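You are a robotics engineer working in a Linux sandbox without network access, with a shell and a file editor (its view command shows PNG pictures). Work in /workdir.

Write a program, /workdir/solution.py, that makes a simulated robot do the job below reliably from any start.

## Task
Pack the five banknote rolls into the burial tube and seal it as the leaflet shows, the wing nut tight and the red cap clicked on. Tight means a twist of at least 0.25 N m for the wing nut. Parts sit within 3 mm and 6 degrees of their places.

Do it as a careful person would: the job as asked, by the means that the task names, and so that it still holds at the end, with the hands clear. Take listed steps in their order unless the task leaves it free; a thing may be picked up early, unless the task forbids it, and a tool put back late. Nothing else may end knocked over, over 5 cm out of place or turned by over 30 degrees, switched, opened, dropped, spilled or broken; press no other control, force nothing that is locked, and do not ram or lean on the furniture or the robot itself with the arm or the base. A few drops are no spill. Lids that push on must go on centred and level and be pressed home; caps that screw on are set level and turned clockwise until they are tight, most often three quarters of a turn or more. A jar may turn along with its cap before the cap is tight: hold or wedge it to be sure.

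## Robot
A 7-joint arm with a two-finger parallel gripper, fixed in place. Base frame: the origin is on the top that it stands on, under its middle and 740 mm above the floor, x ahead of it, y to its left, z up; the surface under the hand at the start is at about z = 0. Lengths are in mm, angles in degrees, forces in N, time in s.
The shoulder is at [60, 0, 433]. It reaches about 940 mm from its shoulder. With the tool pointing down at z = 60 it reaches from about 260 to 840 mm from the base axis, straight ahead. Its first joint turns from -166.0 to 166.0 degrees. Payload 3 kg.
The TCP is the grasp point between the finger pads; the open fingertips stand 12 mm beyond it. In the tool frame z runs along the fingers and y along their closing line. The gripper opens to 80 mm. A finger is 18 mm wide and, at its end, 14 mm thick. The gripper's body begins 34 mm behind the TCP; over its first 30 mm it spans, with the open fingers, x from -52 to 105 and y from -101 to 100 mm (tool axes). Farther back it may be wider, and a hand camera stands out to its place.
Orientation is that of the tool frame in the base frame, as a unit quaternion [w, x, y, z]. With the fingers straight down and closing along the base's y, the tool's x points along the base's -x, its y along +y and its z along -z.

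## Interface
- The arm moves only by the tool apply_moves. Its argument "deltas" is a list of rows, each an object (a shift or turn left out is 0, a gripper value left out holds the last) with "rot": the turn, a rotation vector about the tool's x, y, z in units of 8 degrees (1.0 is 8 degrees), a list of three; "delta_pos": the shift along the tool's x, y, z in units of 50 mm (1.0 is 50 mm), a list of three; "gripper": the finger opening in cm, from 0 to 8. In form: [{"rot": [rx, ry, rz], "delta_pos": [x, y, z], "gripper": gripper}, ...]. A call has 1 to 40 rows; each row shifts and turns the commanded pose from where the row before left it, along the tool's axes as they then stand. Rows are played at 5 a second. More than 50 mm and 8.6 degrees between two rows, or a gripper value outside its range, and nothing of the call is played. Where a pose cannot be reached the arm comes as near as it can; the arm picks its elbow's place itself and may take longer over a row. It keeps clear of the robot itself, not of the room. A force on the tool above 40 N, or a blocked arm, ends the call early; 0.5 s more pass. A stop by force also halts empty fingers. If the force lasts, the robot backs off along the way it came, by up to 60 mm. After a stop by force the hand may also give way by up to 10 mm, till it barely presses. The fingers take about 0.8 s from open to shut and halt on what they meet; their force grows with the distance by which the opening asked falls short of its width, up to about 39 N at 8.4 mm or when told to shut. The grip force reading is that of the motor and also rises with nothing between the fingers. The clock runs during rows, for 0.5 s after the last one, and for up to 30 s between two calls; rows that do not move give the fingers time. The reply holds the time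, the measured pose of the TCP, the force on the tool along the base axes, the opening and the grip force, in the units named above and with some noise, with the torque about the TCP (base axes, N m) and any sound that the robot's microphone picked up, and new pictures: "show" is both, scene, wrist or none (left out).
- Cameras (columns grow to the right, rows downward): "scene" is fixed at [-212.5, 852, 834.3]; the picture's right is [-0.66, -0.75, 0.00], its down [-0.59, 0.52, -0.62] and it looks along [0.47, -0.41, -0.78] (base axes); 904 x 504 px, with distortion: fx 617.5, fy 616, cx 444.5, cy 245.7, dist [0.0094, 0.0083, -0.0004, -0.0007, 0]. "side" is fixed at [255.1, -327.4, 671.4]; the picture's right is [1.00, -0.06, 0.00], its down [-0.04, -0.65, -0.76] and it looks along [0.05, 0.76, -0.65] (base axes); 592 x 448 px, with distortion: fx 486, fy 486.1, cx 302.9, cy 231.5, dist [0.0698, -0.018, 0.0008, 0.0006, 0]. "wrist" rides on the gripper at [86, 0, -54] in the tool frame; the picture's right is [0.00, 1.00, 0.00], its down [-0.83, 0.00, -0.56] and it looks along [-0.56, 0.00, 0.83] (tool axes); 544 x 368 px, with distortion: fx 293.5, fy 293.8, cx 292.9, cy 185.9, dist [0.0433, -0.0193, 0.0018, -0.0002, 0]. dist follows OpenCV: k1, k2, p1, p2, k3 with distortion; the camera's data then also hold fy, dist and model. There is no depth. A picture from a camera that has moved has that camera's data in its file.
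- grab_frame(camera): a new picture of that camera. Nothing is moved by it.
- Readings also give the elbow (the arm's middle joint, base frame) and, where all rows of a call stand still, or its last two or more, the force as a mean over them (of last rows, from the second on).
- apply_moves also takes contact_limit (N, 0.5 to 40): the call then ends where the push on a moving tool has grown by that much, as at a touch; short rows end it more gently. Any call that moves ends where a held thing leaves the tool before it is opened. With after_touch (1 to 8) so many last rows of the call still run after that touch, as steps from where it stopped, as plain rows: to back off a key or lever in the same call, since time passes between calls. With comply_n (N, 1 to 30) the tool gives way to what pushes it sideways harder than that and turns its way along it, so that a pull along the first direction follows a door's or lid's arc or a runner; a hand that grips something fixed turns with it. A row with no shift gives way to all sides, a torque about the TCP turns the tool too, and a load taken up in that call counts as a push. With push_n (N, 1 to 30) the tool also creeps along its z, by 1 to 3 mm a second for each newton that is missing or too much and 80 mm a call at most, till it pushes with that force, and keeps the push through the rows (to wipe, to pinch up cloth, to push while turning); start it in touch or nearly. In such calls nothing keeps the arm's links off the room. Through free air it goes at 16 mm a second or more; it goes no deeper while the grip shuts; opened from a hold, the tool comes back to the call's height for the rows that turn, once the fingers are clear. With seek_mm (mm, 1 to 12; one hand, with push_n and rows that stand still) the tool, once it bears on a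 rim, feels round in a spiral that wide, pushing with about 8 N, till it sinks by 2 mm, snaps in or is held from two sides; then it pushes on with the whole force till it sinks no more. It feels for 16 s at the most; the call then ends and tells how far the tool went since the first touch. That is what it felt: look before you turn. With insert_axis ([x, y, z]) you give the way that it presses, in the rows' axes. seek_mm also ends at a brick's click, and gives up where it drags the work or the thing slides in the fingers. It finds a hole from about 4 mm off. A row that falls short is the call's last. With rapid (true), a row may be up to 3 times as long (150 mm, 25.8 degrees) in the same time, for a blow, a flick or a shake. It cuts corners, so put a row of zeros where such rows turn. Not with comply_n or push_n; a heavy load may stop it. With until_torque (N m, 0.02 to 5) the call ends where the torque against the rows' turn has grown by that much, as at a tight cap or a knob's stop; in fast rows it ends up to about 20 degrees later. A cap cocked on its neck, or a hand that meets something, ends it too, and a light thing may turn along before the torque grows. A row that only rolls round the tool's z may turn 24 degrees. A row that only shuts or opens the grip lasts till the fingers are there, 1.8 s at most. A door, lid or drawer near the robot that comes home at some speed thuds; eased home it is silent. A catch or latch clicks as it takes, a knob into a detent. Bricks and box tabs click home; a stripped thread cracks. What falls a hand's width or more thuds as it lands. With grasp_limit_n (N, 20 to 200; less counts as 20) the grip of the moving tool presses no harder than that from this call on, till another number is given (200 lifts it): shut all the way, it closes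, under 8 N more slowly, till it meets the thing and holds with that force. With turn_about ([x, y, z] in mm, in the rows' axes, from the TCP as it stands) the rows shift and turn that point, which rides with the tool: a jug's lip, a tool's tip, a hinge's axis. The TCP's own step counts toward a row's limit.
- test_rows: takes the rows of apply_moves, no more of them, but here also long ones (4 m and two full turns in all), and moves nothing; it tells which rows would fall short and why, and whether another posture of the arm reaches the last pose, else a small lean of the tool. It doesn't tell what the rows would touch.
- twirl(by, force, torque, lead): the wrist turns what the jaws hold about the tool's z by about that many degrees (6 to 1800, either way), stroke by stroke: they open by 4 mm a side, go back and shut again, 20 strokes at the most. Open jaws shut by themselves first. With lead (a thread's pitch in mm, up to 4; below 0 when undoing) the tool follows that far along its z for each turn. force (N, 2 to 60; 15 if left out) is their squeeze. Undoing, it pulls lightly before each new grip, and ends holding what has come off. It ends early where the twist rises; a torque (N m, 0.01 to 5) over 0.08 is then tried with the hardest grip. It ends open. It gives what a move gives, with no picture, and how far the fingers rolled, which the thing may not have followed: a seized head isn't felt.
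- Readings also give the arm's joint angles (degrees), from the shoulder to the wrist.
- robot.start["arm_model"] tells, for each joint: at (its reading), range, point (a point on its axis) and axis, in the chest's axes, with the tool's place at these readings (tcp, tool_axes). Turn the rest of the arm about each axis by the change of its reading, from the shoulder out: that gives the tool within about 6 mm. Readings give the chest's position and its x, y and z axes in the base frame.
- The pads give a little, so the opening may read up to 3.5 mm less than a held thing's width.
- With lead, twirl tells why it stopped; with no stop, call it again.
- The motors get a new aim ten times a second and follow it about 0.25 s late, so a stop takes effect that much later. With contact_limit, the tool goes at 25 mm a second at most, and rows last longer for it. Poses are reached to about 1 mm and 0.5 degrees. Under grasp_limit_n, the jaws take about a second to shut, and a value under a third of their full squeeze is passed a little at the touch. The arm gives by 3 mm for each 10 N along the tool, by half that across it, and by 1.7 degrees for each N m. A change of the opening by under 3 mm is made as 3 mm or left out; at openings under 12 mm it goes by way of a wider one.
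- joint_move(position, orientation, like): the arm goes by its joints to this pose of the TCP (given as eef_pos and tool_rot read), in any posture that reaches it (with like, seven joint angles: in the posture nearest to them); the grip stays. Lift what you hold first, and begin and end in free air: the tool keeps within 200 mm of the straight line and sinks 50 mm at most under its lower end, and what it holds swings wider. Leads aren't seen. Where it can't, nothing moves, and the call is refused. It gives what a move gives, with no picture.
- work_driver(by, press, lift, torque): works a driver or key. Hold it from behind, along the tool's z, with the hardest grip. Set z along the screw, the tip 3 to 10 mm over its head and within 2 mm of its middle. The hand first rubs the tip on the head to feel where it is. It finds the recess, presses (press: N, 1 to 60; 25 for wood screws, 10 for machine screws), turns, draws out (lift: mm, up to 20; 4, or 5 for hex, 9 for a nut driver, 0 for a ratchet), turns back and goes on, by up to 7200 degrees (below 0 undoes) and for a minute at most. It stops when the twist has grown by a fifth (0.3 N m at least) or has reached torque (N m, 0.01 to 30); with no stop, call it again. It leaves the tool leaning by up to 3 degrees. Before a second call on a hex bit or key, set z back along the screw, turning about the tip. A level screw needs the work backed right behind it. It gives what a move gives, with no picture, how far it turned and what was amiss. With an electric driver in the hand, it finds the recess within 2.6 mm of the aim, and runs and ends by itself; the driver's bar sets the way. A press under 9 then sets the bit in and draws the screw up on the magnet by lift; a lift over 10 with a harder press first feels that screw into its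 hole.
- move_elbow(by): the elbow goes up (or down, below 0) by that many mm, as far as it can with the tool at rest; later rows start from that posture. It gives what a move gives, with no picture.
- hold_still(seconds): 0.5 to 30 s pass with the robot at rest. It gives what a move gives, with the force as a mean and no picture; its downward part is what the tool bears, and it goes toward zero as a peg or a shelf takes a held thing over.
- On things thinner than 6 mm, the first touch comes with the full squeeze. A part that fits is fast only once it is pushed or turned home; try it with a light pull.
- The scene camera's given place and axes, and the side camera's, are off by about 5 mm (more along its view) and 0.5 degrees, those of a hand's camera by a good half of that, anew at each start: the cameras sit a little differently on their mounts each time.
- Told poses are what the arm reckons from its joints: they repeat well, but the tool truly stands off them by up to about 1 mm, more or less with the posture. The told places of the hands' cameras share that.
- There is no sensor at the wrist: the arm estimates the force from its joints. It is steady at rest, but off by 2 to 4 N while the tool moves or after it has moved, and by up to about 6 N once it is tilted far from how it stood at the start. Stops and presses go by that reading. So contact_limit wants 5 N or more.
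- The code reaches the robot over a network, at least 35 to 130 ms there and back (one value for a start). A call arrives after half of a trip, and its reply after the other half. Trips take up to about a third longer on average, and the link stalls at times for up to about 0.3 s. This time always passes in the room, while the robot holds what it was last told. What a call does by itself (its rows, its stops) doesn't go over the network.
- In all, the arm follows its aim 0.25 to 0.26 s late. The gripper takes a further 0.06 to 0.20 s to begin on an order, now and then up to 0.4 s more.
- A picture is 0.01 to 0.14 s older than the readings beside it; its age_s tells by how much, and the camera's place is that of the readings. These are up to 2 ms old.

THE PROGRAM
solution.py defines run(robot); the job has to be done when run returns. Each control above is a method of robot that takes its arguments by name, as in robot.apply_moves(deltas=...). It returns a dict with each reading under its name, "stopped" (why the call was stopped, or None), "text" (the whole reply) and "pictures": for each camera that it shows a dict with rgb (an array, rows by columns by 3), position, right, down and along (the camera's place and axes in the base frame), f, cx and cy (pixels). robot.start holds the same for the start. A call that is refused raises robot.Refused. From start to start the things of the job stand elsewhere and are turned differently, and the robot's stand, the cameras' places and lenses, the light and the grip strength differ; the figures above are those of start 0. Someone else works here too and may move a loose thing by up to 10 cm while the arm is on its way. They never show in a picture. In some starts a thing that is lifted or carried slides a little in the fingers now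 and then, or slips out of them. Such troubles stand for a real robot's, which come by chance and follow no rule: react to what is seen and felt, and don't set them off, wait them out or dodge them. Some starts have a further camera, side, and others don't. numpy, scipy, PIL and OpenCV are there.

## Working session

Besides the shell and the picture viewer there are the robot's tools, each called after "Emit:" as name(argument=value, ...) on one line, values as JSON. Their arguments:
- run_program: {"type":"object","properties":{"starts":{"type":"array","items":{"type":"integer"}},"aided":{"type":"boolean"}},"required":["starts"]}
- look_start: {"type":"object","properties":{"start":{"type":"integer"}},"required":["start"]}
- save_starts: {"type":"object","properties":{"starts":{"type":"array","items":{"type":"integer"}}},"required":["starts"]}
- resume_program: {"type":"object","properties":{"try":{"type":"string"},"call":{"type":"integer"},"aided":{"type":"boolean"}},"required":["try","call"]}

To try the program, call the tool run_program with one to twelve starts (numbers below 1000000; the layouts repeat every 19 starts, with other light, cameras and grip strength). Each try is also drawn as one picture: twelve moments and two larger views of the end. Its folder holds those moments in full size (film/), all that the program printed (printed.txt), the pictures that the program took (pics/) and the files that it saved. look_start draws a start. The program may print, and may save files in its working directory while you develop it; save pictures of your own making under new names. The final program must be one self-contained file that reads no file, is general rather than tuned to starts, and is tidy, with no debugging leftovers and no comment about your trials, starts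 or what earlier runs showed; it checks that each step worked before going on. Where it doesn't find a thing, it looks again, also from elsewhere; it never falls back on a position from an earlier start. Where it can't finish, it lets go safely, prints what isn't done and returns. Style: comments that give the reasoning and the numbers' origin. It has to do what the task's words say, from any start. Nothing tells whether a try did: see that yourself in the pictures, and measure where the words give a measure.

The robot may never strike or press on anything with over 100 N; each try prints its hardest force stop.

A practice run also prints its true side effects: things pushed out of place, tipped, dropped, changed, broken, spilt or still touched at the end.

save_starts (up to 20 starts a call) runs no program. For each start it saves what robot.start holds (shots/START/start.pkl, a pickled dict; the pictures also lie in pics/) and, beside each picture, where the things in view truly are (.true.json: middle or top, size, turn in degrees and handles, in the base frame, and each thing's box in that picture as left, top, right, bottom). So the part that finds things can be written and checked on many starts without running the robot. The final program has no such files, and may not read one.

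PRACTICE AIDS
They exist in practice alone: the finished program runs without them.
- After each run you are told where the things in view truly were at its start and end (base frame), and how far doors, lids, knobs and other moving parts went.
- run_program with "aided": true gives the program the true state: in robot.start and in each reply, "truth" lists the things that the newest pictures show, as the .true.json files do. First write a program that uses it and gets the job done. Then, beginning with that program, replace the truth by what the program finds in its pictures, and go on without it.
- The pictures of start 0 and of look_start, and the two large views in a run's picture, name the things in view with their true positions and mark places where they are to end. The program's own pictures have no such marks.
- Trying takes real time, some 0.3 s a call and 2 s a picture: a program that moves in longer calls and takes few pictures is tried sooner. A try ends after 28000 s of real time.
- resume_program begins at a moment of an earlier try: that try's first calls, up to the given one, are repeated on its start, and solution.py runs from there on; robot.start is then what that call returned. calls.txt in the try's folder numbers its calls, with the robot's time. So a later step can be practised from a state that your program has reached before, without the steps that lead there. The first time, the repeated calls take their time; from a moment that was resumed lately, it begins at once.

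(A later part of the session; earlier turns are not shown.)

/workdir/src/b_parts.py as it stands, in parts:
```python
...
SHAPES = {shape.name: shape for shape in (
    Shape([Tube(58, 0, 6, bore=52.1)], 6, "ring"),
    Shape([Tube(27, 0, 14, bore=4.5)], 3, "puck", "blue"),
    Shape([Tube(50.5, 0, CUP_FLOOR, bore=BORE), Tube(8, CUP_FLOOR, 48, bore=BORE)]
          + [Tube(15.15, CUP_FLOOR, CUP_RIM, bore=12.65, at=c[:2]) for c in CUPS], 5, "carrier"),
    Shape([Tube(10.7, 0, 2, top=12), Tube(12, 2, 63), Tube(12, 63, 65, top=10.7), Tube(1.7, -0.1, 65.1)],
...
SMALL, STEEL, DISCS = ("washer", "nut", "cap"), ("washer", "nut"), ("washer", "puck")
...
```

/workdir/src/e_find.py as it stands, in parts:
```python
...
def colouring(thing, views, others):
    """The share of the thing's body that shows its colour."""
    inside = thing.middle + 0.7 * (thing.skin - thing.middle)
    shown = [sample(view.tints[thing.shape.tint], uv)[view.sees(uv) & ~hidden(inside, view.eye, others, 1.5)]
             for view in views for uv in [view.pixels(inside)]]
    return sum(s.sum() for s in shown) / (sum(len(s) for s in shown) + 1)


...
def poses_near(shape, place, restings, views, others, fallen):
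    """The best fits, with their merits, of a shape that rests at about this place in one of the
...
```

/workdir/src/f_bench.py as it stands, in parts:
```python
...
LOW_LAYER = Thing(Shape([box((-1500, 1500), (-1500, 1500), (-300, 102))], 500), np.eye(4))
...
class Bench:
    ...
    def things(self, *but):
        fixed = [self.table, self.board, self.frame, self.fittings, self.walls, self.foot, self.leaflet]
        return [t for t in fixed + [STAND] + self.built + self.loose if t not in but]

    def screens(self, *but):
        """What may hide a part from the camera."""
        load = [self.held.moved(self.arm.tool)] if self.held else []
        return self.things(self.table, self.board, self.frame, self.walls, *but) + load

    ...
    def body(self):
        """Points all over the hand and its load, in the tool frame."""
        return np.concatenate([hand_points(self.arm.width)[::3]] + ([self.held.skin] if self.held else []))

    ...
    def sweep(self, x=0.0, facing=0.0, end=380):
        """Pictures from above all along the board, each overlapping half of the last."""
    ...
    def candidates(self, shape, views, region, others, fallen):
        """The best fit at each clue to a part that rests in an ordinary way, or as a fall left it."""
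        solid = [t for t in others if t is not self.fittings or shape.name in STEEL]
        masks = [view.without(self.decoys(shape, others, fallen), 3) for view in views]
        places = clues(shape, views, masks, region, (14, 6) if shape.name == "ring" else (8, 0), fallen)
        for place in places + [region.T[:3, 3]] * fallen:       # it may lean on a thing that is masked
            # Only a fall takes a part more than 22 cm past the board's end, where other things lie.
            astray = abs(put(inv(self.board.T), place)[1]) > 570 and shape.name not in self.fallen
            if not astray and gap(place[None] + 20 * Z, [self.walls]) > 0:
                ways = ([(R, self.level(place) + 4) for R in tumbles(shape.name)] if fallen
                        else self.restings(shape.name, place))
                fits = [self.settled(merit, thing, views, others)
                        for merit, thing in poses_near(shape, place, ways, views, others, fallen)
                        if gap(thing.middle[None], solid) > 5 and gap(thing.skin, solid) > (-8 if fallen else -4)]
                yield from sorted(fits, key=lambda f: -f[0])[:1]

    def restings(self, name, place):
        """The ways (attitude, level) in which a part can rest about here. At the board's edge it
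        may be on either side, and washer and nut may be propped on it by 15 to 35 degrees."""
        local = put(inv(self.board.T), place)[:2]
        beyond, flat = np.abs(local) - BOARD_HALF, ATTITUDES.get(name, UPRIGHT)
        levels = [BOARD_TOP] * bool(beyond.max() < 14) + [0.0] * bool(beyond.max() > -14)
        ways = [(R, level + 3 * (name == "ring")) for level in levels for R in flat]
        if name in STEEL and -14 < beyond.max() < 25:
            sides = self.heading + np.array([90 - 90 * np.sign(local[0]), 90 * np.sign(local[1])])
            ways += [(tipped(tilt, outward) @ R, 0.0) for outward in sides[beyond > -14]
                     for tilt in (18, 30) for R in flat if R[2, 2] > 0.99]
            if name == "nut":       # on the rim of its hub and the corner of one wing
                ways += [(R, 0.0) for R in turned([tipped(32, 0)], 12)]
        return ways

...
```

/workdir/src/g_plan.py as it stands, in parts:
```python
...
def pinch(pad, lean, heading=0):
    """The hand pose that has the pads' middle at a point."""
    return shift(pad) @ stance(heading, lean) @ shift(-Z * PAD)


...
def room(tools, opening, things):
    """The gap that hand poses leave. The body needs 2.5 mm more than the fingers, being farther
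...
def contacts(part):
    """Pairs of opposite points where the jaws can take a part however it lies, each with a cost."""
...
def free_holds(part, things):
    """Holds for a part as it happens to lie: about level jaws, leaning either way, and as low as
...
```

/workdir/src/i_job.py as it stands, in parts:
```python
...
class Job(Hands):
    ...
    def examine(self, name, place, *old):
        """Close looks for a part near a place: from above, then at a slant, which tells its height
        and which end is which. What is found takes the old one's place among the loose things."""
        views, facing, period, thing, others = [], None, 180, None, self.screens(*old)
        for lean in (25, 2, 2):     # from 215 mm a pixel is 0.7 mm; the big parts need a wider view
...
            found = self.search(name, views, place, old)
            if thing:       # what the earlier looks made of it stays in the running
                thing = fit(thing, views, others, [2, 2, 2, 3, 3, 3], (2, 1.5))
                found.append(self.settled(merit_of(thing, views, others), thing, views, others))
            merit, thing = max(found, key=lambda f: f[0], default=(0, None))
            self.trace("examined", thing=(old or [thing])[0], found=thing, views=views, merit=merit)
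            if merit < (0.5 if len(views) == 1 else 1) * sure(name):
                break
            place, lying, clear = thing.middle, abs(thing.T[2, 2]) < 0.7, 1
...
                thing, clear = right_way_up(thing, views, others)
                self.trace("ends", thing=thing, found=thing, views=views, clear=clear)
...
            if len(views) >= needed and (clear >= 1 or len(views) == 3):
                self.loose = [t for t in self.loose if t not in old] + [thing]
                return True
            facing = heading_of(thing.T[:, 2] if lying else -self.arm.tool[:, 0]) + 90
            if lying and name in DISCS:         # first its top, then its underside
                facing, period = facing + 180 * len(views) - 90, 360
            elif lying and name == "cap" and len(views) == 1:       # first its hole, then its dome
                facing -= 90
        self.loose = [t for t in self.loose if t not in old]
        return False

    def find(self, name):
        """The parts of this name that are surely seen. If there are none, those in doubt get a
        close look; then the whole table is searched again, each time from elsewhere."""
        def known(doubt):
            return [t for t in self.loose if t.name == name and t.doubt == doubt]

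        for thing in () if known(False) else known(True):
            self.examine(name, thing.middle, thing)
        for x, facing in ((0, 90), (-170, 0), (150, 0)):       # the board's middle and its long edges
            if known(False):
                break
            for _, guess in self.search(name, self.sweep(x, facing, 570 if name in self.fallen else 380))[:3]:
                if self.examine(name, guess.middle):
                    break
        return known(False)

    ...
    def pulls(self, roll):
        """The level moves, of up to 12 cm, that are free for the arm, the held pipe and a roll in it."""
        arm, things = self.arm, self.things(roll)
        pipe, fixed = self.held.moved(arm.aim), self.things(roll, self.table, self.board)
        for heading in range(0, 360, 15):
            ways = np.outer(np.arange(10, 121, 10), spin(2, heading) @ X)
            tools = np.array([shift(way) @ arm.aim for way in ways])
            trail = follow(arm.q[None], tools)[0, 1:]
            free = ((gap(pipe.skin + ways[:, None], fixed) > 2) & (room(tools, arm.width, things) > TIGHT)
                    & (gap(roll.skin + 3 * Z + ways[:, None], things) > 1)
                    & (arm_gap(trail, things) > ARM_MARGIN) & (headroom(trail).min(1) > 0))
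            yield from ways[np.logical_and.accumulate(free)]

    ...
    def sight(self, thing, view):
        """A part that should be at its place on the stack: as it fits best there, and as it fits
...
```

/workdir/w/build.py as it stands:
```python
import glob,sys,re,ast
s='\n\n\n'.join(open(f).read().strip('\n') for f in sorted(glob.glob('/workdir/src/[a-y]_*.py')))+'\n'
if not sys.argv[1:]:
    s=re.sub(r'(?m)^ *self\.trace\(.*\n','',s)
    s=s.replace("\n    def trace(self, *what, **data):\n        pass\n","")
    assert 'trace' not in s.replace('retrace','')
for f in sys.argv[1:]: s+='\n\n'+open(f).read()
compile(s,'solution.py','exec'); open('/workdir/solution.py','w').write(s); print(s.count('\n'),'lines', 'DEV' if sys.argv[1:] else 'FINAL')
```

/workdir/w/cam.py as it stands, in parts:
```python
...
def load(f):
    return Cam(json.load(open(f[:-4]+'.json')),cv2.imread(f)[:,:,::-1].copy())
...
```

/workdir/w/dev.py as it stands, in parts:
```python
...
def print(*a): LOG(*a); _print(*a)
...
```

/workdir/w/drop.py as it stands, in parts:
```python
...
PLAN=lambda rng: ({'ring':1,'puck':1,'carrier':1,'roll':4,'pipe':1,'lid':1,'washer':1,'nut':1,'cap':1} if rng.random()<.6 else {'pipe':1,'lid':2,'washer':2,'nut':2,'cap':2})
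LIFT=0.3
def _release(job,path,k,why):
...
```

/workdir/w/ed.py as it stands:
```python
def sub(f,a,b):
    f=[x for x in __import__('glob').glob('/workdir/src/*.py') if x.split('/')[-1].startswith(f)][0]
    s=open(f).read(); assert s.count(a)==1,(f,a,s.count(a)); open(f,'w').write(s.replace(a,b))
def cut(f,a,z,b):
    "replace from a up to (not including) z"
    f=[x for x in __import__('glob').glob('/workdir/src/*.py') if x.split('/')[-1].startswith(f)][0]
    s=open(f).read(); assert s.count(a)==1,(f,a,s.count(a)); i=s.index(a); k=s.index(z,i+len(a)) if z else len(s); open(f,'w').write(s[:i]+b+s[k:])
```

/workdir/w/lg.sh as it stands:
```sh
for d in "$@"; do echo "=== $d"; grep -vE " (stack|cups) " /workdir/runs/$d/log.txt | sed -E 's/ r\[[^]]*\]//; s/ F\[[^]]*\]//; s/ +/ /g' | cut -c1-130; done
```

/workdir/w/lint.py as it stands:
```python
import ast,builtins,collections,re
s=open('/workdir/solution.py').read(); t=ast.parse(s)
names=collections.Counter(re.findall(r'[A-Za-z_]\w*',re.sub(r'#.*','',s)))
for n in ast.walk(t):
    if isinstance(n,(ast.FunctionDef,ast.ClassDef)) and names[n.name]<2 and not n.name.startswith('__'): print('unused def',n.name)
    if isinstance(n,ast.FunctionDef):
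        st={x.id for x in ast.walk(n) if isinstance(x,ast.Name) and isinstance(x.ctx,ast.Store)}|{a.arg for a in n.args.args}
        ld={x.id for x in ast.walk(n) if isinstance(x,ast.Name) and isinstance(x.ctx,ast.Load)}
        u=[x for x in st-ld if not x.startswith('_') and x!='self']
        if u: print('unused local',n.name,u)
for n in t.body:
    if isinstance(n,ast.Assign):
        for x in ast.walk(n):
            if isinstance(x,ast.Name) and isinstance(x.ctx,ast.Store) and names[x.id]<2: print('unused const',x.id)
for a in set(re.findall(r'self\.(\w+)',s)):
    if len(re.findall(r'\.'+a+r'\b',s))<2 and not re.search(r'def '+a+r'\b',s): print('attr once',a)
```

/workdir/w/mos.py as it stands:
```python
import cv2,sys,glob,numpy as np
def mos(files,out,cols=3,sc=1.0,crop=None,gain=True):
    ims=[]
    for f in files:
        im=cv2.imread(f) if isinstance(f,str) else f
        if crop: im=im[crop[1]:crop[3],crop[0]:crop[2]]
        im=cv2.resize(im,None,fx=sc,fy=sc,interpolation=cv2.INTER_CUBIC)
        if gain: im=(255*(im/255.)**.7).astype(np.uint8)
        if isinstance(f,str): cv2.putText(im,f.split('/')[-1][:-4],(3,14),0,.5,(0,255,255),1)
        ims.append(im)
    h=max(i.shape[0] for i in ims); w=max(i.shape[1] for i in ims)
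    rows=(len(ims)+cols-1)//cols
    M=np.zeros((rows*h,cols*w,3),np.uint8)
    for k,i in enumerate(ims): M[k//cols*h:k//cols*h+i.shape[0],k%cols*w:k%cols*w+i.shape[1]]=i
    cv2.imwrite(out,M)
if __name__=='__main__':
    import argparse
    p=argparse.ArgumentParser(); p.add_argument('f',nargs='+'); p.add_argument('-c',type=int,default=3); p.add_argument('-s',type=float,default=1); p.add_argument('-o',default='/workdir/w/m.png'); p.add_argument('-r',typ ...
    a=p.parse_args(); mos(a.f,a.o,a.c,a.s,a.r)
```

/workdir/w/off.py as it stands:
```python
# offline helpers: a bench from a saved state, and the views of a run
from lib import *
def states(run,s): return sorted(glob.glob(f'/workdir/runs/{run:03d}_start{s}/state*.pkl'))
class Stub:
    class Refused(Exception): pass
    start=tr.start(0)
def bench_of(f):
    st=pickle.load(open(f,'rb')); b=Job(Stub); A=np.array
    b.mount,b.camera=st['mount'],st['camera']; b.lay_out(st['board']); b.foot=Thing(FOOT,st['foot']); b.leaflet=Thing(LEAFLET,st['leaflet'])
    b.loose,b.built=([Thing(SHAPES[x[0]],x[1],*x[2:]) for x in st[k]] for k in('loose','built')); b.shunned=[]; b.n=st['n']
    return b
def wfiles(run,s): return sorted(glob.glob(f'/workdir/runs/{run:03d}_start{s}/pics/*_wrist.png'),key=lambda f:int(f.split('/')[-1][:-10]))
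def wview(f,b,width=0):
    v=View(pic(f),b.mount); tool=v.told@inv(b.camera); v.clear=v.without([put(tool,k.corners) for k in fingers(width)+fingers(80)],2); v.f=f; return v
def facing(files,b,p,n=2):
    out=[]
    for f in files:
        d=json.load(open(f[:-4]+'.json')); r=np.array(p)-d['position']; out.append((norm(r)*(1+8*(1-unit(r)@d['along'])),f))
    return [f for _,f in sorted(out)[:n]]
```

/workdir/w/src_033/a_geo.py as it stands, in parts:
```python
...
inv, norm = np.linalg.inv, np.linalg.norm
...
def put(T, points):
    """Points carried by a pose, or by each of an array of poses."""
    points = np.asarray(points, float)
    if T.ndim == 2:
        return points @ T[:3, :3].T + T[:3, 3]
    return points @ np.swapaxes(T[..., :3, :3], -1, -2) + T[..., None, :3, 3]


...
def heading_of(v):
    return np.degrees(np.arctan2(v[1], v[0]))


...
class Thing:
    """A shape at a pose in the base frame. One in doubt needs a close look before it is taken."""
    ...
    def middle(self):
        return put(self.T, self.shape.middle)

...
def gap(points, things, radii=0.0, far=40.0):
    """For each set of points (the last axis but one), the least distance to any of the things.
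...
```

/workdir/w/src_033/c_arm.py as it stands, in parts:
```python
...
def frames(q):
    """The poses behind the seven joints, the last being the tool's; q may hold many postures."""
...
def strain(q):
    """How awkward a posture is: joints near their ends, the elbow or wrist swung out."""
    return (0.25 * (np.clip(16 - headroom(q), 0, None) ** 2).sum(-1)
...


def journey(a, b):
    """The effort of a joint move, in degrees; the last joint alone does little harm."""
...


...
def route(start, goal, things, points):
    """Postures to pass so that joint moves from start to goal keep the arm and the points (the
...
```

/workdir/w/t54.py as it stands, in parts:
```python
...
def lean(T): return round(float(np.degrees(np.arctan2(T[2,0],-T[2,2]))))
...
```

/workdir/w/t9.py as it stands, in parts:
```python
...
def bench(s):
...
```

```bash
sh /workdir/w/lg.sh 038_start202 039_start208 040_start206 041_start201 | grep -vE "relocated|in hand|STOP apply_moves: stopped in row" | sed -E 's/ d\[0. 0. 0.\]//; s/(clear=[0-9]+\.[0-9]{2})[0-9]*/\1/' | cut -c1-120
```

```text
=== 038_start202
#425 864s examined washer d[ 14.7 -86.7 -0. ] E[-1.5 0.7 -0.5] t0/180 merit=0.56
#425 864s ends washer E[-1.5 0.7 -0.5] t180/180 clear=1.66
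#427 870s examined washer d[ 15.3 -86.8 1.1] E[-0.9 0.5 0.6] t179/180 merit=0.55
#427 870s ends washer E[-0.9 0.5 0.6] t179/180 clear=4.43
#429 877s examined washer d[ 14.9 -86.6 -0. ] E[-1.3 0.7 -0.5] t180/180 merit=0.55
#429 877s ends washer E[-1.3 0.7 -0.5] t180/180 clear=6.69
#429 877s restage p[ 429. -116.4 146.9] w0.0 g31.4 place=[ 227.3 -314.7 23.7] take=30.24 leave=25.04 lean=149 w=30.0
#436 892s gripped p[406.9 -94.9 24.4] w28.7 g40.8 off[-0. 0.6 -0.2] 
 #437+ REFUSED joint_move it found no way there; nothing moved [-70.6 24.5 0. 127.1 15.6 80.1 9.2] [ 227.3 -322. 193.9]
#443 907s lowered p[ 227.5 -321.6 25.5] w28.7 g41.1 off[ 0.1 0. -0.6] lift=0.0
#447 913s examined washer d[ 13.8 -126.9 -8.2] E[ 13.1 -125.1 -8. ] t90/90 merit=0.33
#447 913s ends washer E[ 13.1 -125.1 -8. ] t90/90 clear=0.0
#449 920s examined washer d[ 0.1 -1.2 -0.2] E[-0.6 0.6 -0. ] t90/90 merit=0.44
#449 920s ends washer E[-0.6 0.6 -0. ] t90/90 clear=0.59
#451 932s examined washer d[ 0. -1.2 -0.2] E[-0.7 0.6 -0. ] t90/90 merit=0.45
#451 932s ends washer E[-0.7 0.6 -0. ] t90/90 clear=1.0
#451 932s plan washer p[ 227.7 -341.9 147.2] w38.6 g0.1 take=75.41 leave=32.29 lean=-43 w=30.0
#459 955s gripped p[ 227.8 -304.9 28. ] w28.9 g41.4 off[-0.5 -0.2 0.1] 
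 #460+ REFUSED joint_move it found no way there; nothing moved [ 2.1 0.6 -2.1 145.3 0. 77.1 -180. ] [352.2 -0. 265. ]
#468 970s lowered p[352.3 0.6 203.6] w28.9 g40.6 off[-0.5 0. 36.5] lift=5.5
#469 987s felt p[351.4 -1.1 172.4] w28.9 g40.5 off[-1.4 -1.7 5.3] text=stopped in row 2: it sank and bears again, or is 
#470 988s lowered p[351.4 -1. 172.4] w28.9 g40.8 off[0. 0.1 5.3] lift=5.5
#473 992s placed washer d[-0.4 -1. 1.1] E[-1.2 -0.1 -0. ] t0/0 merit=0.57 sights=0.88 free=0.38 dz=59.38 tilt=5.96
== washer at call 473
=== 039_start208
#211 418s examined pipe d[ 18.8 -23.5 19.7] E[-0.1 -1. -1.2] t34/34 merit=0.48
#213 428s examined pipe d[ 18.8 -23.2 20.9] E[-0.2 -0.7 0. ] t34/34 merit=0.52
#213 428s plan pipe p[459.7 -54.5 278.9] w0.0 g31.9 take=11.42 leave=22.21 lean=43 w=3.0
#220 450s gripped p[450.5 78.2 127.5] w3.7 g40.9 off[-0.7 -0.1 -0.1] 
#226 470s lowered p[ 354.3 -252.2 114. ] w3.7 g41.0 off[-0.4 -0.1 -0.1] lift=0.0
The pipe is not yet as it should be.
#232 478s examined pipe d[-0.6 -0.5 0.2] E[-0.2 0.1 0. ] t0/0 merit=0.65
#234 484s examined pipe d[-0.7 -0.4 0.2] E[-0.2 0.2 0. ] t0/0 merit=0.65
#236 495s examined roll d[ 58.2 -34. -62.5] E[-0.6 -0.4 -0. ] t90/90 merit=0.32
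#236 495s ends roll E[-0.6 -0.4 -0. ] t90/90 clear=9.31
#239 507s examined roll d[ 58.1 -33.7 -62.5] E[-0.6 -0.1 -0.1] t90/90 merit=0.35
#239 507s ends roll E[-0.6 -0.1 -0.1] t90/90 clear=21.43
Trouble with the pipe: a roll is beyond the hand's reach.
#243 529s examined pipe d[-0.3 0.2 0. ] E[-0.5 0.5 0. ] t0/0 merit=0.65
#245 535s examined pipe d[-0.1 0.2 -0. ] E[-0.3 0.4 0. ] t0/0 merit=0.63
Trouble with the pipe: a roll is beyond the hand's reach.
#249 554s examined pipe d[ 0.1 -0.1 0. ] E[-0.2 0.4 0. ] t0/0 merit=0.64
#251 561s examined pipe d[-0. 0.1 0. ] E[-0.3 0.5 0. ] t0/0 merit=0.65
Trouble with the pipe: a roll is beyond the hand's reach.
#255 576s examined pipe d[-0.2 0.2 0. ] E[-0.6 0.7 0. ] t0/0 merit=0.65
#257 584s examined pipe d[ 0.1 0. -0. ] E[-0.2 0.5 0. ] t0/0 merit=0.64
Trouble with the pipe: a roll is beyond the hand's reach.
#261 605s examined pipe d[ 0.2 -0.3 0. ] E[-0.1 0.3 0. ] t0/0 merit=0.65
#263 611s examined pipe d[ 0.1 -0. 0. ] E[-0.1 0.5 0. ] t0/0 merit=0.65
Trouble with the pipe: a roll is beyond the hand's reach.
#267 628s examined pipe d[-0.5 -0.1 -0. ] E[-0.6 0.4 0. ] t0/0 merit=0.65
#269 633s examined pipe d[-0.2 -0.3 0. ] E[-0.3 0.2 0. ] t0/0 merit=0.64
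Trouble with the pipe: a roll is beyond the hand's reach.
STOP seven attempts with the pipe failed
=== 040_start206
#243 502s restage p[ 396.5 -324.6 317.5] w0.0 g22.0 place=[ 308.5 -339.9 8.1] take=28.97 leave=32.84 lean=62 w=24.0
#252 526s gripped p[331.6 354.1 18.3] w22.9 g27.9 off[-0.3 -0. 0.6] 
#258 542s lowered p[ 311. -346. 62.1] w22.9 g27.8 off[ 0.7 -0.6 1.3] lift=0.0
#262 548s examined roll d[ -9.8 -44.3 -21.5] E[ 0.8 -0.5 -0. ] t90/90 merit=0.44
#262 548s ends roll E[ 0.8 -0.5 -0. ] t90/90 clear=11.98
#264 556s examined roll d[ -9.7 -44. -21.5] E[ 0.9 -0.2 -0. ] t90/90 merit=0.46
#264 556s ends roll E[ 0.9 -0.2 -0. ] t90/90 clear=23.07
#266 572s examined roll d[ 1.2 -0.1 0. ] E[ 0.7 0. -0.4] t0/0 merit=0.61
#268 580s examined roll d[ 0.8 -0.2 0. ] E[ 0.3 -0.1 -0.4] t0/0 merit=0.59
#268 580s plan roll p[ 316.9 -309.8 164.7] w31.9 g0.1 take=9.94 leave=10.99 lean=24 w=24.0
#275 603s gripped p[ 311.8 -343. 68.9] w22.9 g27.9 off[-0.3 -0.2 -0.1] 
#282 615s lowered p[363.3 -84.8 111. ] w22.9 g27.6 off[-0.4 -0.6 1.6] lift=1.72
#287 621s placed roll d[ 0.1 -1. -0.2] E[ 0.7 0.3 -1.1] t1/0 merit=0.49 sights=0.84 free=0.5 dz=-0.45 tilt=3.24
== roll at call 287
=== 041_start201
#218 446s examined pipe d[-182.9 -162.1 -13. ] E[-227.3 432.2 -4.8] t109/90 merit=0.26
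#220 458s examined pipe d[-32.9 -86.1 6.9] E[-77.3 508.2 15.1] t102/90 merit=0.16
#240 512s examined pipe E[-0.1 0.6 0.2] t90/90 merit=0.46
#242 520s examined pipe E[-0.1 0.5 0.1] t90/90 merit=0.46
#246 537s square p[386.4 -0.1 237.6] w0.0 g24.1 off=9.26
The pipe is not yet as it should be.
#246 537s plan roll p[386.4 -0.1 237.6] w0.0 g24.1 take=24.31 leave=16.08 lean=24 w=24.0
Trouble with the pipe: the roll is not where it was.
#256 552s examined pipe d[-0.1 0.3 0.1] E[-0.2 0.8 0.2] t90/90 merit=0.47
#258 561s examined pipe d[0. 0.2 0.1] E[-0.1 0.7 0.2] t90/90 merit=0.56
#261 576s examined p[401.5 5.4 209.4] w80.0 g0.0 merit=0
 #283 JM asked [ 144.8 -78. 13.8 117.7 -61.3 85.2 -109.9] got [ -81.4 -51.3 -10.1 121.5 150.2 161.3 -171.5]
 #283+ REFUSED joint_move it found no way there; nothing moved [ -27.2 -45.3 5.4 123.8 108. 135.5 -140.7] [240.7 171.8 9
 #283+ REFUSED joint_move it found no way there; nothing moved [ -54.3 -48.3 -2.4 122.6 129.1 148.4 -156.1] [170. 62.2 9
 #283+ REFUSED joint_move it found no way there; nothing moved [ -67.9 -49.8 -6.2 122.1 139.6 154.9 -163.8] [111.8 46. 9
 #284+ REFUSED joint_move it found no way there; nothing moved [ -67.9 -49.8 -6.2 122.1 139.6 154.9 -163.8] [111.8 46. 9
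 #285+ REFUSED joint_move it found no way there; nothing moved [ -54.3 -48.3 -2.4 122.6 129.1 148.4 -156.1] [170. 62.2 9
 #285+ REFUSED joint_move it found no way there; nothing moved [ -61.9 -48.9 -3.9 122.4 135.3 152.1 -159.4] [141.3 50. 9
 #286+ REFUSED joint_move it found no way there; nothing moved [ -54.3 -48.3 -2.4 122.6 129.1 148.4 -156.1] [170. 62.2 9
 #289+ REFUSED joint_move it found no way there; nothing moved [ 81.1 -33.2 36.3 128.3 23.5 83.9 -79.2] [-199.8 317.5 53
 #290+ REFUSED joint_move it found no way there; nothing moved [ 81.1 -33.2 36.3 128.3 23.5 83.9 -79.2] [-199.8 317.5 53
 #290+ REFUSED joint_move it found no way there; nothing moved [ 68.8 -34.4 31.8 127.7 33.5 89.8 -86.6] [-134.7 351.1 55
 #291+ REFUSED joint_move it found no way there; nothing moved [ 68.8 -34.4 31.8 127.7 33.5 89.8 -86.6] [-134.7 351.1 55
 #292+ REFUSED joint_move it found no way there; nothing moved [ 81.1 -33.2 36.3 128.3 23.5 83.9 -79.2] [-199.8 317.5 53
 #292+ REFUSED joint_move it found no way there; nothing moved [ 92. -30.9 21.3 128.8 22. 83. -76.7] [-167.7 332.7 553.1
Trouble with the pipe: the hand did not arrive (None).
#301 656s examined pipe d[ 0.2 -0.2 -0. ] E[0.2 0.5 0.2] t90/90 merit=0.48
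#303 664s examined pipe d[ 0.1 -0.4 -0.1] E[0. 0.4 0.1] t90/90 merit=0.45
#325 715s examined p[ -43.7 -193.2 156.8] w80.0 g0.0 merit=0
The roll is not on the table; it may have got to its place after all.
#336 732s placed roll d[-0. 0.6 0.1] E[ 0.3 0.5 -0.3] t0/0 merit=0.0 sights=0.0 free=0.0 dz=4.0 tilt=0.12
#338 736s placed roll d[-0.1 -0.4 0.4] E[ 0.1 -0.4 0. ] t0/0 merit=0.48 sights=0.76 free=0.49 dz=1.95 tilt=0.18
#341 742s square p[380.3 -19.6 237. ] w80.0 g0.0 off=9.14
The pipe is not yet as it should be.
#341 742s plan roll p[380.3 -19.6 237. ] w80.0 g0.0 take=23.97 leave=13.09 lean=34 w=24.0
#348 752s gripped p[385.3 6.7 111.6] w23.0 g24.9 off[-0.2 0.2 0.5] 
#355 764s lowered p[386.5 6.2 120. ] w22.9 g23.7 off[ 0.1 0.5 11.5] lift=11.0
#358 767s cranked p[387.5 -0.4 120.7] w22.9 g24.6 off=10.08
#362 772s placed roll d[ 1.4 -0.4 -0.2] E[ 0.4 0.3 -0.6] t1/0 merit=0.51 sights=1.0 free=0.5 dz=3.46 tilt=6.81
#364 775s square p[386.6 -0.5 237.2] w80.0 g0.0 off=3.27
#364 775s plan pipe p[386.6 -0.5 237.2] w80.0 g0.0 take=39.1 leave=26.97 lean=43 w=3.0
Trouble with the pipe: the fingers met something on the way to the pipe.
#375 797s examined pipe d[0.2 0.1 0. ] E[-0.3 0.5 0.2] t90/90 merit=0.46
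#377 805s examined pipe d[ 0.3 -0.1 0. ] E[-0.2 0.4 0.2] t90/90 merit=0.44
#380 820s square p[386.3 -0.7 237.5] w19.0 g0.1 off=3.38
#380 820s plan pipe p[386.3 -0.7 237.5] w19.0 g0.1 take=41.79 leave=27.67 lean=43 w=3.0
#387 836s gripped p[ 423.2 -566.7 61.6] w4.1 g30.9 off[0.8 0.1 0.1] 
#397 859s lowered p[349.6 53.2 132. ] w4.1 g30.9 off[0.2 0.6 0.4] lift=1.12
#400 864s placed pipe d[-0.3 0.4 -0.4] E[ 0.5 -0.3 -0.4] t0/180 merit=0.61 sights=0.69 free=0.63 dz=-0.26 tilt=0.28
== pipe at call 400
```

```bash
cd /workdir/runs/041_start201; grep -nE "^#(248|250|36[5-9]|37[0-3]) |  #3[67]" log.txt | cut -c1-200; head -3 calls.txt | cut -c1-300; grep -E "^ *(27[5-9]|28[0-9])\b" calls.txt | sed -E 's/([0-9]+\.[0-9])[0-9]+/\1/g' | cut -c1-230; cd ../../w; python3 mos.py ../runs/041_start201/v248*.png ../runs/041_start201/v250*.png ../runs/041_start201/v246*.png ../runs/041_start201/v36[6-9]*.png ../runs/038_start202/v46[3-7]*inhand.png ../runs/039_start208/v239*ex*.png -c 4
```

```text
10:#248 541s relocated roll d[0.7 0.2 0. ] r[ 0.   0.  -0.3] E[ 0.4 -0.1 -0.2] t0/0 merit=0.53 sights=0.83
11:#250 543s relocated roll d[0.1 0.2 0. ] r[ 0.  -0.  -0.2] E[ 0.5  0.1 -0.2] t0/0 merit=0.0 sights=0.6
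67:#367 786s relocated pipe d[-0.7  0.2  0. ] r[-0.   0.   0.2] E[-0.6  0.6  0.1] t90/90 merit=0.35 sights=0.65
68:#369 788s relocated pipe d[ 0.2 -0.1  0. ] r[-0.  -0.  -0.2] E[-0.4  0.5  0.1] t90/90 merit=0.48 sights=0.85
69:   #371 STOP apply_moves: stopped in row 3: the force on the tool changed by as much as was asked; the commanded pose now lies on the row's line, as far along as the tool got
1 2.1 s joint_move
2 3.0 s apply_moves
3 4.6 s joint_move
275 598.9 s apply_moves
276 602.7 s joint_move
277 603.6 s apply_moves
278 605.9 s joint_move
279 606.7 s apply_moves
280 609.7 s joint_move
281 610.6 s apply_moves
282 615.7 s joint_move
283 622.6 s joint_move
284 624.1 s joint_move
285 625.2 s apply_moves
286 626.6 s apply_moves
287 627.7 s apply_moves
288 629.5 s joint_move
289 632.0 s joint_move
```

View /workdir/w/m.png

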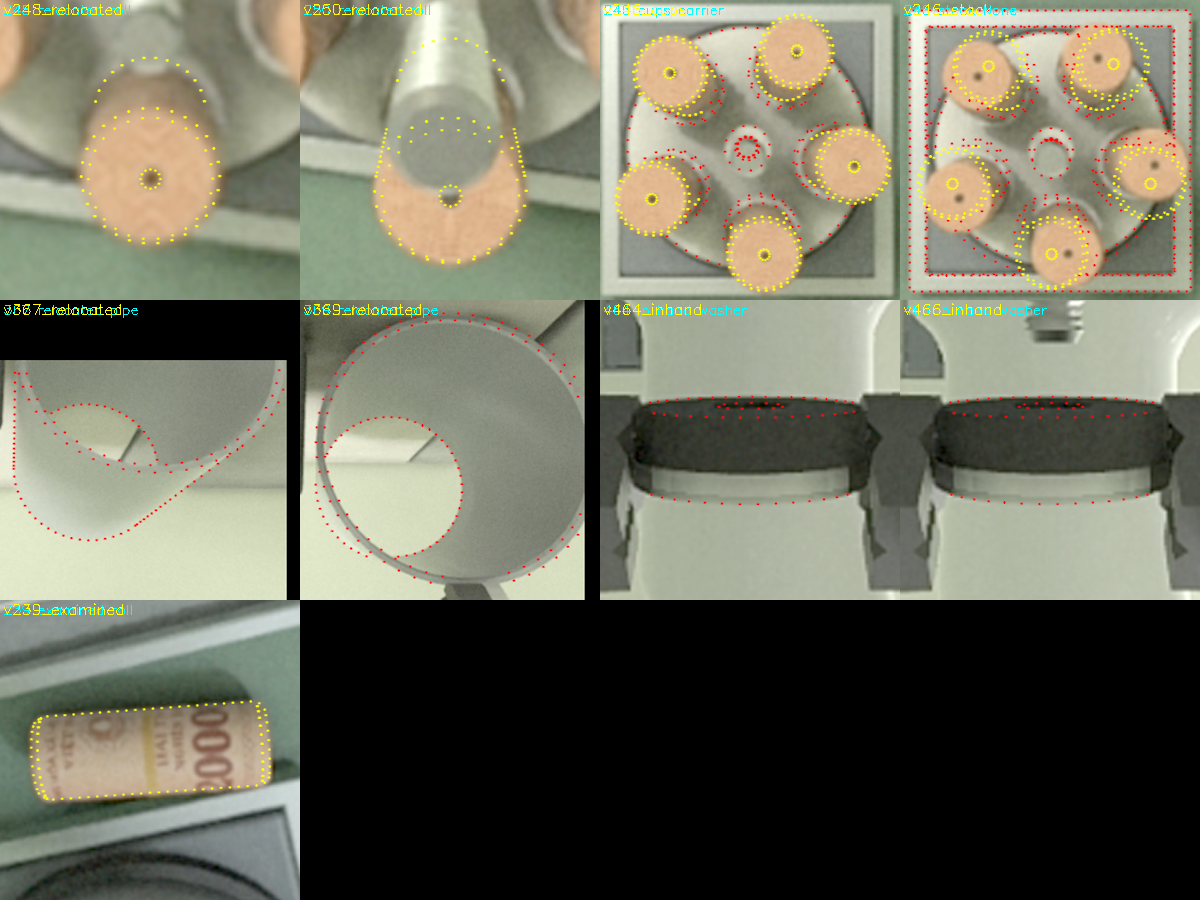

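```bash
cd /workdir/w; cat > t58.py <<'E'
from t54 import *
b=bench_of('/workdir/runs/034_start208/state209.pkl'); b.loose.pop()
T=pickle.load(open('/workdir/runs/039_start208/p239_ends.pkl','rb'))['found']; r=Thing(SHAPES['roll'],T)
b.built.remove(max(b.built[3:],key=lambda t:t.middle[0])); TH=b.things()
print(put(inv(b.board.T),r.middle),heading_of(T[:,2])-b.heading,put(inv(b.board.T),b.leaflet.T[:3,3]))
H=free_holds(r,TH); print([(lean(r.T@h.T),round(h.width),round(h.cost)) for h in H])
P=contacts(r)[-1][0]; span=P[0]-P[1]
for side in (90,-90):
  for a in (-26,-13,0,8,15,22,30,40,48):
    tool=pinch(P.mean(0),a,heading_of(span)+side); print(side,a,[(t.name or ('leaflet' if t is b.leaflet else 'foot' if t is b.foot else 'x'),round(float(room(tool[None],78,[t])[0]),1)) for t in TH if room(tool[None],78,[t])[0]<1.5])
E
python3 t58.py; cat > t59.py <<'E'
exec(open('/workdir/w/t9.py').read().split("if __name__")[0])
from multiprocessing import Pool
def one(s):
    b=bench(s); out=[]
    def travel(q):
        w=[b.arm.q]+route(b.arm.q,q,b.things()+[LOW_LAYER],b.body()); L=sum(journey(x,y) for x,y in zip(w,w[1:])); T=frames(q)[6]
        out.append(f"{strain(q):.0f}/{L:.0f}"+('*'*(len(w)-2))+('F' if q[1]<-45 else '')); b.arm.q=q; b.arm.tool=T
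    b.travel=travel; b.look=lambda:0
    for x,f in ((0,0),(0,90),(-170,0),(150,0)): b.sweep(x,f,380 if (x,f)==(0,0) else 570); out.append('|')
    return f'{s}: '+' '.join(out)
with Pool(2) as p:
    for o in p.imap(one,range(19)): print(o)
E
OMP_NUM_THREADS=1 timeout 500 python3 t59.py
```

```text
[121.88 -26.71  20.02] 79.77673875447645 [165.61 -46.11   0.  ]
[]
90 -26 [('foot', -8.8), ('puck', -8.9), ('carrier', -4.3), ('roll', -2.7), ('roll', -11.6), ('roll', -6.9)]
90 -13 [('foot', -3.5), ('carrier', -4.3), ('roll', -3.4), ('roll', -13.3), ('roll', -3.5)]
90 0 [('foot', -3.3), ('carrier', -3.9), ('roll', -5.8), ('roll', -6.8)]
90 8 [('foot', -3.5), ('carrier', -4.2), ('roll', -6.7)]
90 15 [('foot', 0.1), ('roll', -6.7)]
90 22 [('leaflet', -2.8), ('roll', -4.7)]
90 30 [('leaflet', -9.6)]
90 40 [('leaflet', -23.7)]
90 48 [('leaflet', -33.5)]
-90 -26 [('leaflet', -52.5)]
-90 -13 [('leaflet', -42.9)]
-90 0 [('leaflet', -18.1), ('carrier', -0.7)]
-90 8 [('leaflet', -3.8), ('carrier', -2.5)]
-90 15 [('carrier', -3.3), ('roll', -6.2)]
-90 22 [('puck', -0.3), ('carrier', -3.5), ('roll', -8.8)]
-90 30 [('foot', 0.7), ('puck', -5.7), ('carrier', -4.1), ('roll', -11.3), ('roll', -1.7)]
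-90 40 [('foot', -9.5), ('puck', -8.2), ('carrier', -4.3), ('roll', -11.2), ('roll', -11.5)]
-90 48 [('x', -3.2), ('foot', -9.5), ('puck', -8.8), ('carrier', -4.4), ('roll', -10.9), ('roll', -11.5)]
One place was not looked at: no place to look from.
One place was not looked at: no place to look from.
0: 5/133 8/77 9/48 5/83 1/38 | 4/59 15/36 3/96 2/46 1/23 1/32 5/33 | 1/25 5/61 6/75 8/47 7/85 63/78F 28/91F | 8/91 1/25 2/33 3/57 3/51 5/96 |
1: 4/59 5/36 2/34 3/27 4/43 | 13/73 9/33 5/94 5/93 6/40 2/57 1/33 | 5/58 7/54 5/40 41/44 40/47 5/44 10/57 | 7/84* 3/40 4/25 5/23 4/38 3/40 6/86 |
2: 5/87 8/40 2/43 3/32 5/31 | 13/73 23/40 4/98 6/34 6/79 3/53 1/26 | 5/54 7/41 7/54 57/128F 15/78 13/84 12/58 | 7/105* 13/81 4/49 4/35 10/152 11/39 7/52 |
3: 4/43 5/42 1/26 2/34 3/32 | 2/79 4/58 4/45 7/36 3/90 2/18 1/23 | 2/40 7/65 7/89 58/125F 29/99 5/79 5/43 | 3/41 3/41 2/31 3/23 11/35 5/56 7/45 |
4: 4/59 4/31 2/35 3/39 5/34 | 2/96 2/75 4/45 10/39 4/90 2/23 1/45 | 2/41 8/67 12/82 63/81F 25/85F 10/81 5/54 | 3/44 3/48 3/30 1/32 8/27 3/52 7/42 |
5: 5/63 3/33 2/31 3/39 4/56 | 8/71 12/40 7/106 9/40 4/98 4/19 2/27 | 2/41 5/77 12/37 43/115 4/92 13/54 6/68 | 3/52 3/60 3/38 3/24 12/32 6/53 7/49 |
6: 4/57 4/41 1/27 2/34 3/32 | 2/79 4/58 4/45 6/35 3/90 2/18 1/23 | 2/40 7/64 7/88 58/125F 28/95F 5/89 5/43 | 3/41 3/41 2/31 3/23 6/58 3/37 7/40 |
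7: 1/79 6/26 4/43 4/48 5/95 | 3/55 1/32 2/32 2/23 3/46 6/36 3/93 | 13/46 62/130F 8/74 8/75 6/48 5/74 1/61 | 5/79 7/64 11/45 12/50 4/70 3/24 |
8: 3/90 4/42 5/37 2/36 1/33 | 4/45 6/19 4/98 6/42 2/57 2/36 10/107 | 4/73* 6/50 9/54 9/40 27/96 40/60 4/88 | 4/44 1/35 4/21 4/31 3/42 6/87 1/69 |
9: 4/64 4/31 2/35 3/39 4/34 | 2/96 2/75 4/45 10/39 4/90 2/23 1/45 | 2/41 8/66 13/81 63/81F 25/85F 9/82 5/53 | 3/44 3/48 4/30 1/34 9/29 5/46 7/43 |
10: 4/56 2/35 1/27 2/34 4/34 | 14/74 11/45 13/39 6/94 5/94 4/48 2/58 | 5/74 4/42 17/38 43/64 5/40 6/41 9/49 | 6/78* 3/41 4/33 1/37 2/23 3/28 3/42 |
11: 4/67 5/31 2/35 3/39 5/34 | 2/96 2/74 3/45 10/39 4/90 2/23 1/45 | 2/41 8/66 12/81 63/81F 25/85F 10/81 5/54 | 3/44 3/48 3/30 1/32 8/27 3/51 7/42 |
12: 4/41 4/31 2/34 3/39 4/34 | 2/96 2/75 4/45 10/39 4/90 2/23 1/45 | 2/41 8/67 12/81 62/81F 25/85F 9/85 5/54 | 3/44 3/48 4/30 1/33 9/28 5/46 7/43 |
13: 3/44 1/30 4/27 4/38 4/47 | 5/70 10/53 10/41 4/100 8/35 6/84 2/22 | 3/43 15/28 63/79F 22/88 7/78 6/46 3/66 | 1/24 3/49 3/49 6/32 2/37 3/44 7/40 |
14: 4/48 4/39 1/27 2/34 3/32 | 2/79 4/58 4/45 6/35 3/90 2/18 1/23 | 2/40 8/64 7/88 59/124F 28/95F 5/90 5/43 | 3/41 3/41 2/32 3/23 5/54 3/35 7/40 |
15: 1/55 3/26 5/47 4/37 4/42 | 10/140 14/73 2/130 5/55 4/49 6/98 3/21 | 4/49 39/88 26/57 5/110 7/42 5/56 1/48 | 10/39 6/91 9/55 10/44 3/57 5/33 11/154 |
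16: 5/77 8/41 2/44 3/32 5/31 | 13/72 23/41 4/98 6/34 6/79 3/53 1/26 | 5/54 7/41 7/54 58/128F 15/78 13/84 12/59 | 7/103* 13/81 4/49 4/35 10/151 11/39 7/52 |
17: 4/71 5/42 1/26 2/34 3/31 | 2/79 4/58 4/45 6/36 3/89 2/19 1/23 | 2/40 8/64 7/88 58/125F 29/97F 5/82 5/43 | 3/41 3/41 2/31 3/23 11/34 5/55 7/45 |
18: 4/49 5/31 2/35 3/39 5/35 | 2/96 2/75 4/45 10/39 4/90 2/23 1/45 | 2/41 8/67 12/82 63/81F 25/85F 5/103 5/44 | 3/44 3/48 3/30 1/31 8/27 3/51 7/42 |
```

```bash
cd /workdir/w; cat > e14.py <<'E'
from ed import *
sub('e_','''    """The share of the thing's body that shows its colour."""''','''    """The share of the thing's body that shows its colour; 0.8 if none of it is in sight."""''')
sub('e_','return sum(s.sum() for s in shown) / (','return (sum(s.sum() for s in shown) + 0.8) / (')
sub('i_','''((0, 90), (-170, 0), (150, 0)):       # the board's middle and its long edges''','''((0, 90), (-70, 0), (150, 0)):        # the board's middle, near side and far edge''')
sub('f_','''        solid = [t for t in others if t is not self.fittings or shape.name in STEEL]
''','')
cut('f_','''                        for merit, thing in poses_near(''','''                yield from''','''                        for merit, thing in poses_near(shape, place, ways, views, others, fallen)
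                        if self.possible(thing, others)]
''')
sub('f_','''    def restings(''','''    def possible(self, thing, others):
        """Whether a find keeps out of the known things, which a falling part may have shifted a little."""
        solid = [t for t in others if t is not self.fittings or thing.name in STEEL]
        return gap(thing.middle[None], solid) > 5 and gap(thing.skin, solid) > (-8 if self.fallen else -4)

    def restings(''')
sub('i_','''        views, facing, period, thing, others = [], None, 180, None, self.screens(*old)
''','''        views, facing, period, others = [], None, 180, self.screens(*old)
        thing = old[0] if old and self.possible(old[0], others) else None
''')
sub('i_','''            if thing:       # what the earlier looks made of it stays in the running''','''            if thing:       # what was thought of it so far stays in the running''')
sub('i_','''            merit, thing = max(found, key=lambda f: f[0], default=(0, None))
''','''            merit, thing = max(found, default=(0, None),        # each 10 cm from the place costs 0.03
                               key=lambda f: f[0] - 0.0003 * norm(f[1].middle - place))
''')
E
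python3 e14.py; sed -i 's/(-170,0)/(-70,0)/; s/((0,0),(0,90),(-70,0),(150,0))/((0,90),(-70,0))/' t59.py; OMP_NUM_THREADS=1 timeout 500 python3 t59.py | cut -d'|' -f2; grep -n "def examine" -A36 ../src/i_job.py
```

```text
 3/44 1/39 4/34 6/35 4/49 6/98 1/62 
 9/26 4/51 2/34 1/37 4/32 5/38 5/58 
 2/45 7/79 3/46 1/41 5/33 6/36 5/53 
 5/62 4/41 2/35 2/37 4/36 4/38 8/47 
 5/75 6/44 3/41 1/37 3/35 6/34 9/53 
 5/47 6/48 4/38 1/39 2/34 4/37 12/52 
 5/62 4/41 2/35 2/37 4/36 4/38 8/47 
 1/16 6/62 7/74 8/47 3/86 1/39 3/34 
 4/46 2/34 2/39 5/34 5/40 5/61 1/43 
 5/75 6/44 3/40 1/37 3/35 6/35 9/52 
 8/24 5/47 3/37 1/34 3/33 4/35 5/40 
 5/75 6/44 3/41 1/37 3/35 6/34 9/53 
 5/75 6/44 3/41 1/37 3/35 6/35 9/52 
 6/45 8/69 8/47 3/84 1/38 3/39 9/54 
 5/62 4/41 2/35 2/37 4/36 5/37 8/47 
 4/46 7/54 13/59 11/50 2/83 2/39 4/36 
 2/45 8/79 3/47 1/41 5/33 7/36 5/53 
 5/62 4/41 2/36 2/37 4/36 4/38 8/47 
 5/75 6/44 3/42 1/37 3/35 6/34 9/53 
35:    def examine(self, name, place, *old):
36-        """Close looks for a part near a place: from above, then at a slant, which tells its height
37-        and which end is which. What is found takes the old one's place among the loose things."""
38-        views, facing, period, others = [], None, 180, self.screens(*old)
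39-        thing = old[0] if old and self.possible(old[0], others) else None
40-        for lean in (25, 2, 2):     # from 215 mm a pixel is 0.7 mm; the big parts need a wider view
41-            views.append(self.look_at(place, 215 if SHAPES[name].radius < 40 else 300, facing, period, lean))
42-            found = self.search(name, views, place, old)
43-            if thing:       # what was thought of it so far stays in the running
44-                thing = fit(thing, views, others, [2, 2, 2, 3, 3, 3], (2, 1.5))
45-                found.append(self.settled(merit_of(thing, views, others), thing, views, others))
46-            merit, thing = max(found, default=(0, None),        # each 10 cm from the place costs 0.03
47-                               key=lambda f: f[0] - 0.0003 * norm(f[1].middle - place))
48-            self.trace("examined", thing=(old or [thing])[0], found=thing, views=views, merit=merit)
49-            if merit < (0.5 if len(views) == 1 else 1) * sure(name):
50-                break
51-            place, lying, clear = thing.middle, abs(thing.T[2, 2]) < 0.7, 1
52-            if name == "cap" or name == "roll" and lying or name in DISCS and name in self.fallen:
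53-                thing, clear = right_way_up(thing, views, others)
54-                self.trace("ends", thing=thing, found=thing, views=views, clear=clear)
55-            needed = 3 if name in STEEL and tilt_of(thing.T) > 1 else 2
56-            if len(views) >= needed and (clear >= 1 or len(views) == 3):
57-                self.loose = [t for t in self.loose if t not in old] + [thing]
58-                return True
59-            facing = heading_of(thing.T[:, 2] if lying else -self.arm.tool[:, 0]) + 90
60-            if lying and name in DISCS:         # first its top, then its underside
61-                facing, period = facing + 180 * len(views) - 90, 360
62-            elif lying and name == "cap" and len(views) == 1:       # first its hole, then its dome
63-                facing -= 90
64-        self.loose = [t for t in self.loose if t not in old]
65-        return False
66-
67-    def find(self, name):
68-        """The parts of this name that are surely seen. If there are none, those in doubt get a
69-        close look; then the whole table is searched again, each time from elsewhere."""
70-        def known(doubt):
71-            return [t for t in self.loose if t.name == name and t.doubt == doubt]
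```

```bash
cd /workdir; sed -i 's/^LIFT=0.3/LIFT=0.2/' w/drop.py; python3 w/build.py && python3 w/lint.py; python3 w/build.py w/dev.py w/drop.py; rm -rf w/src_042; cp -r src w/src_042
```

```text
2324 lines FINAL
unused local limbs ['eye', 'pitch']
2473 lines DEV
```

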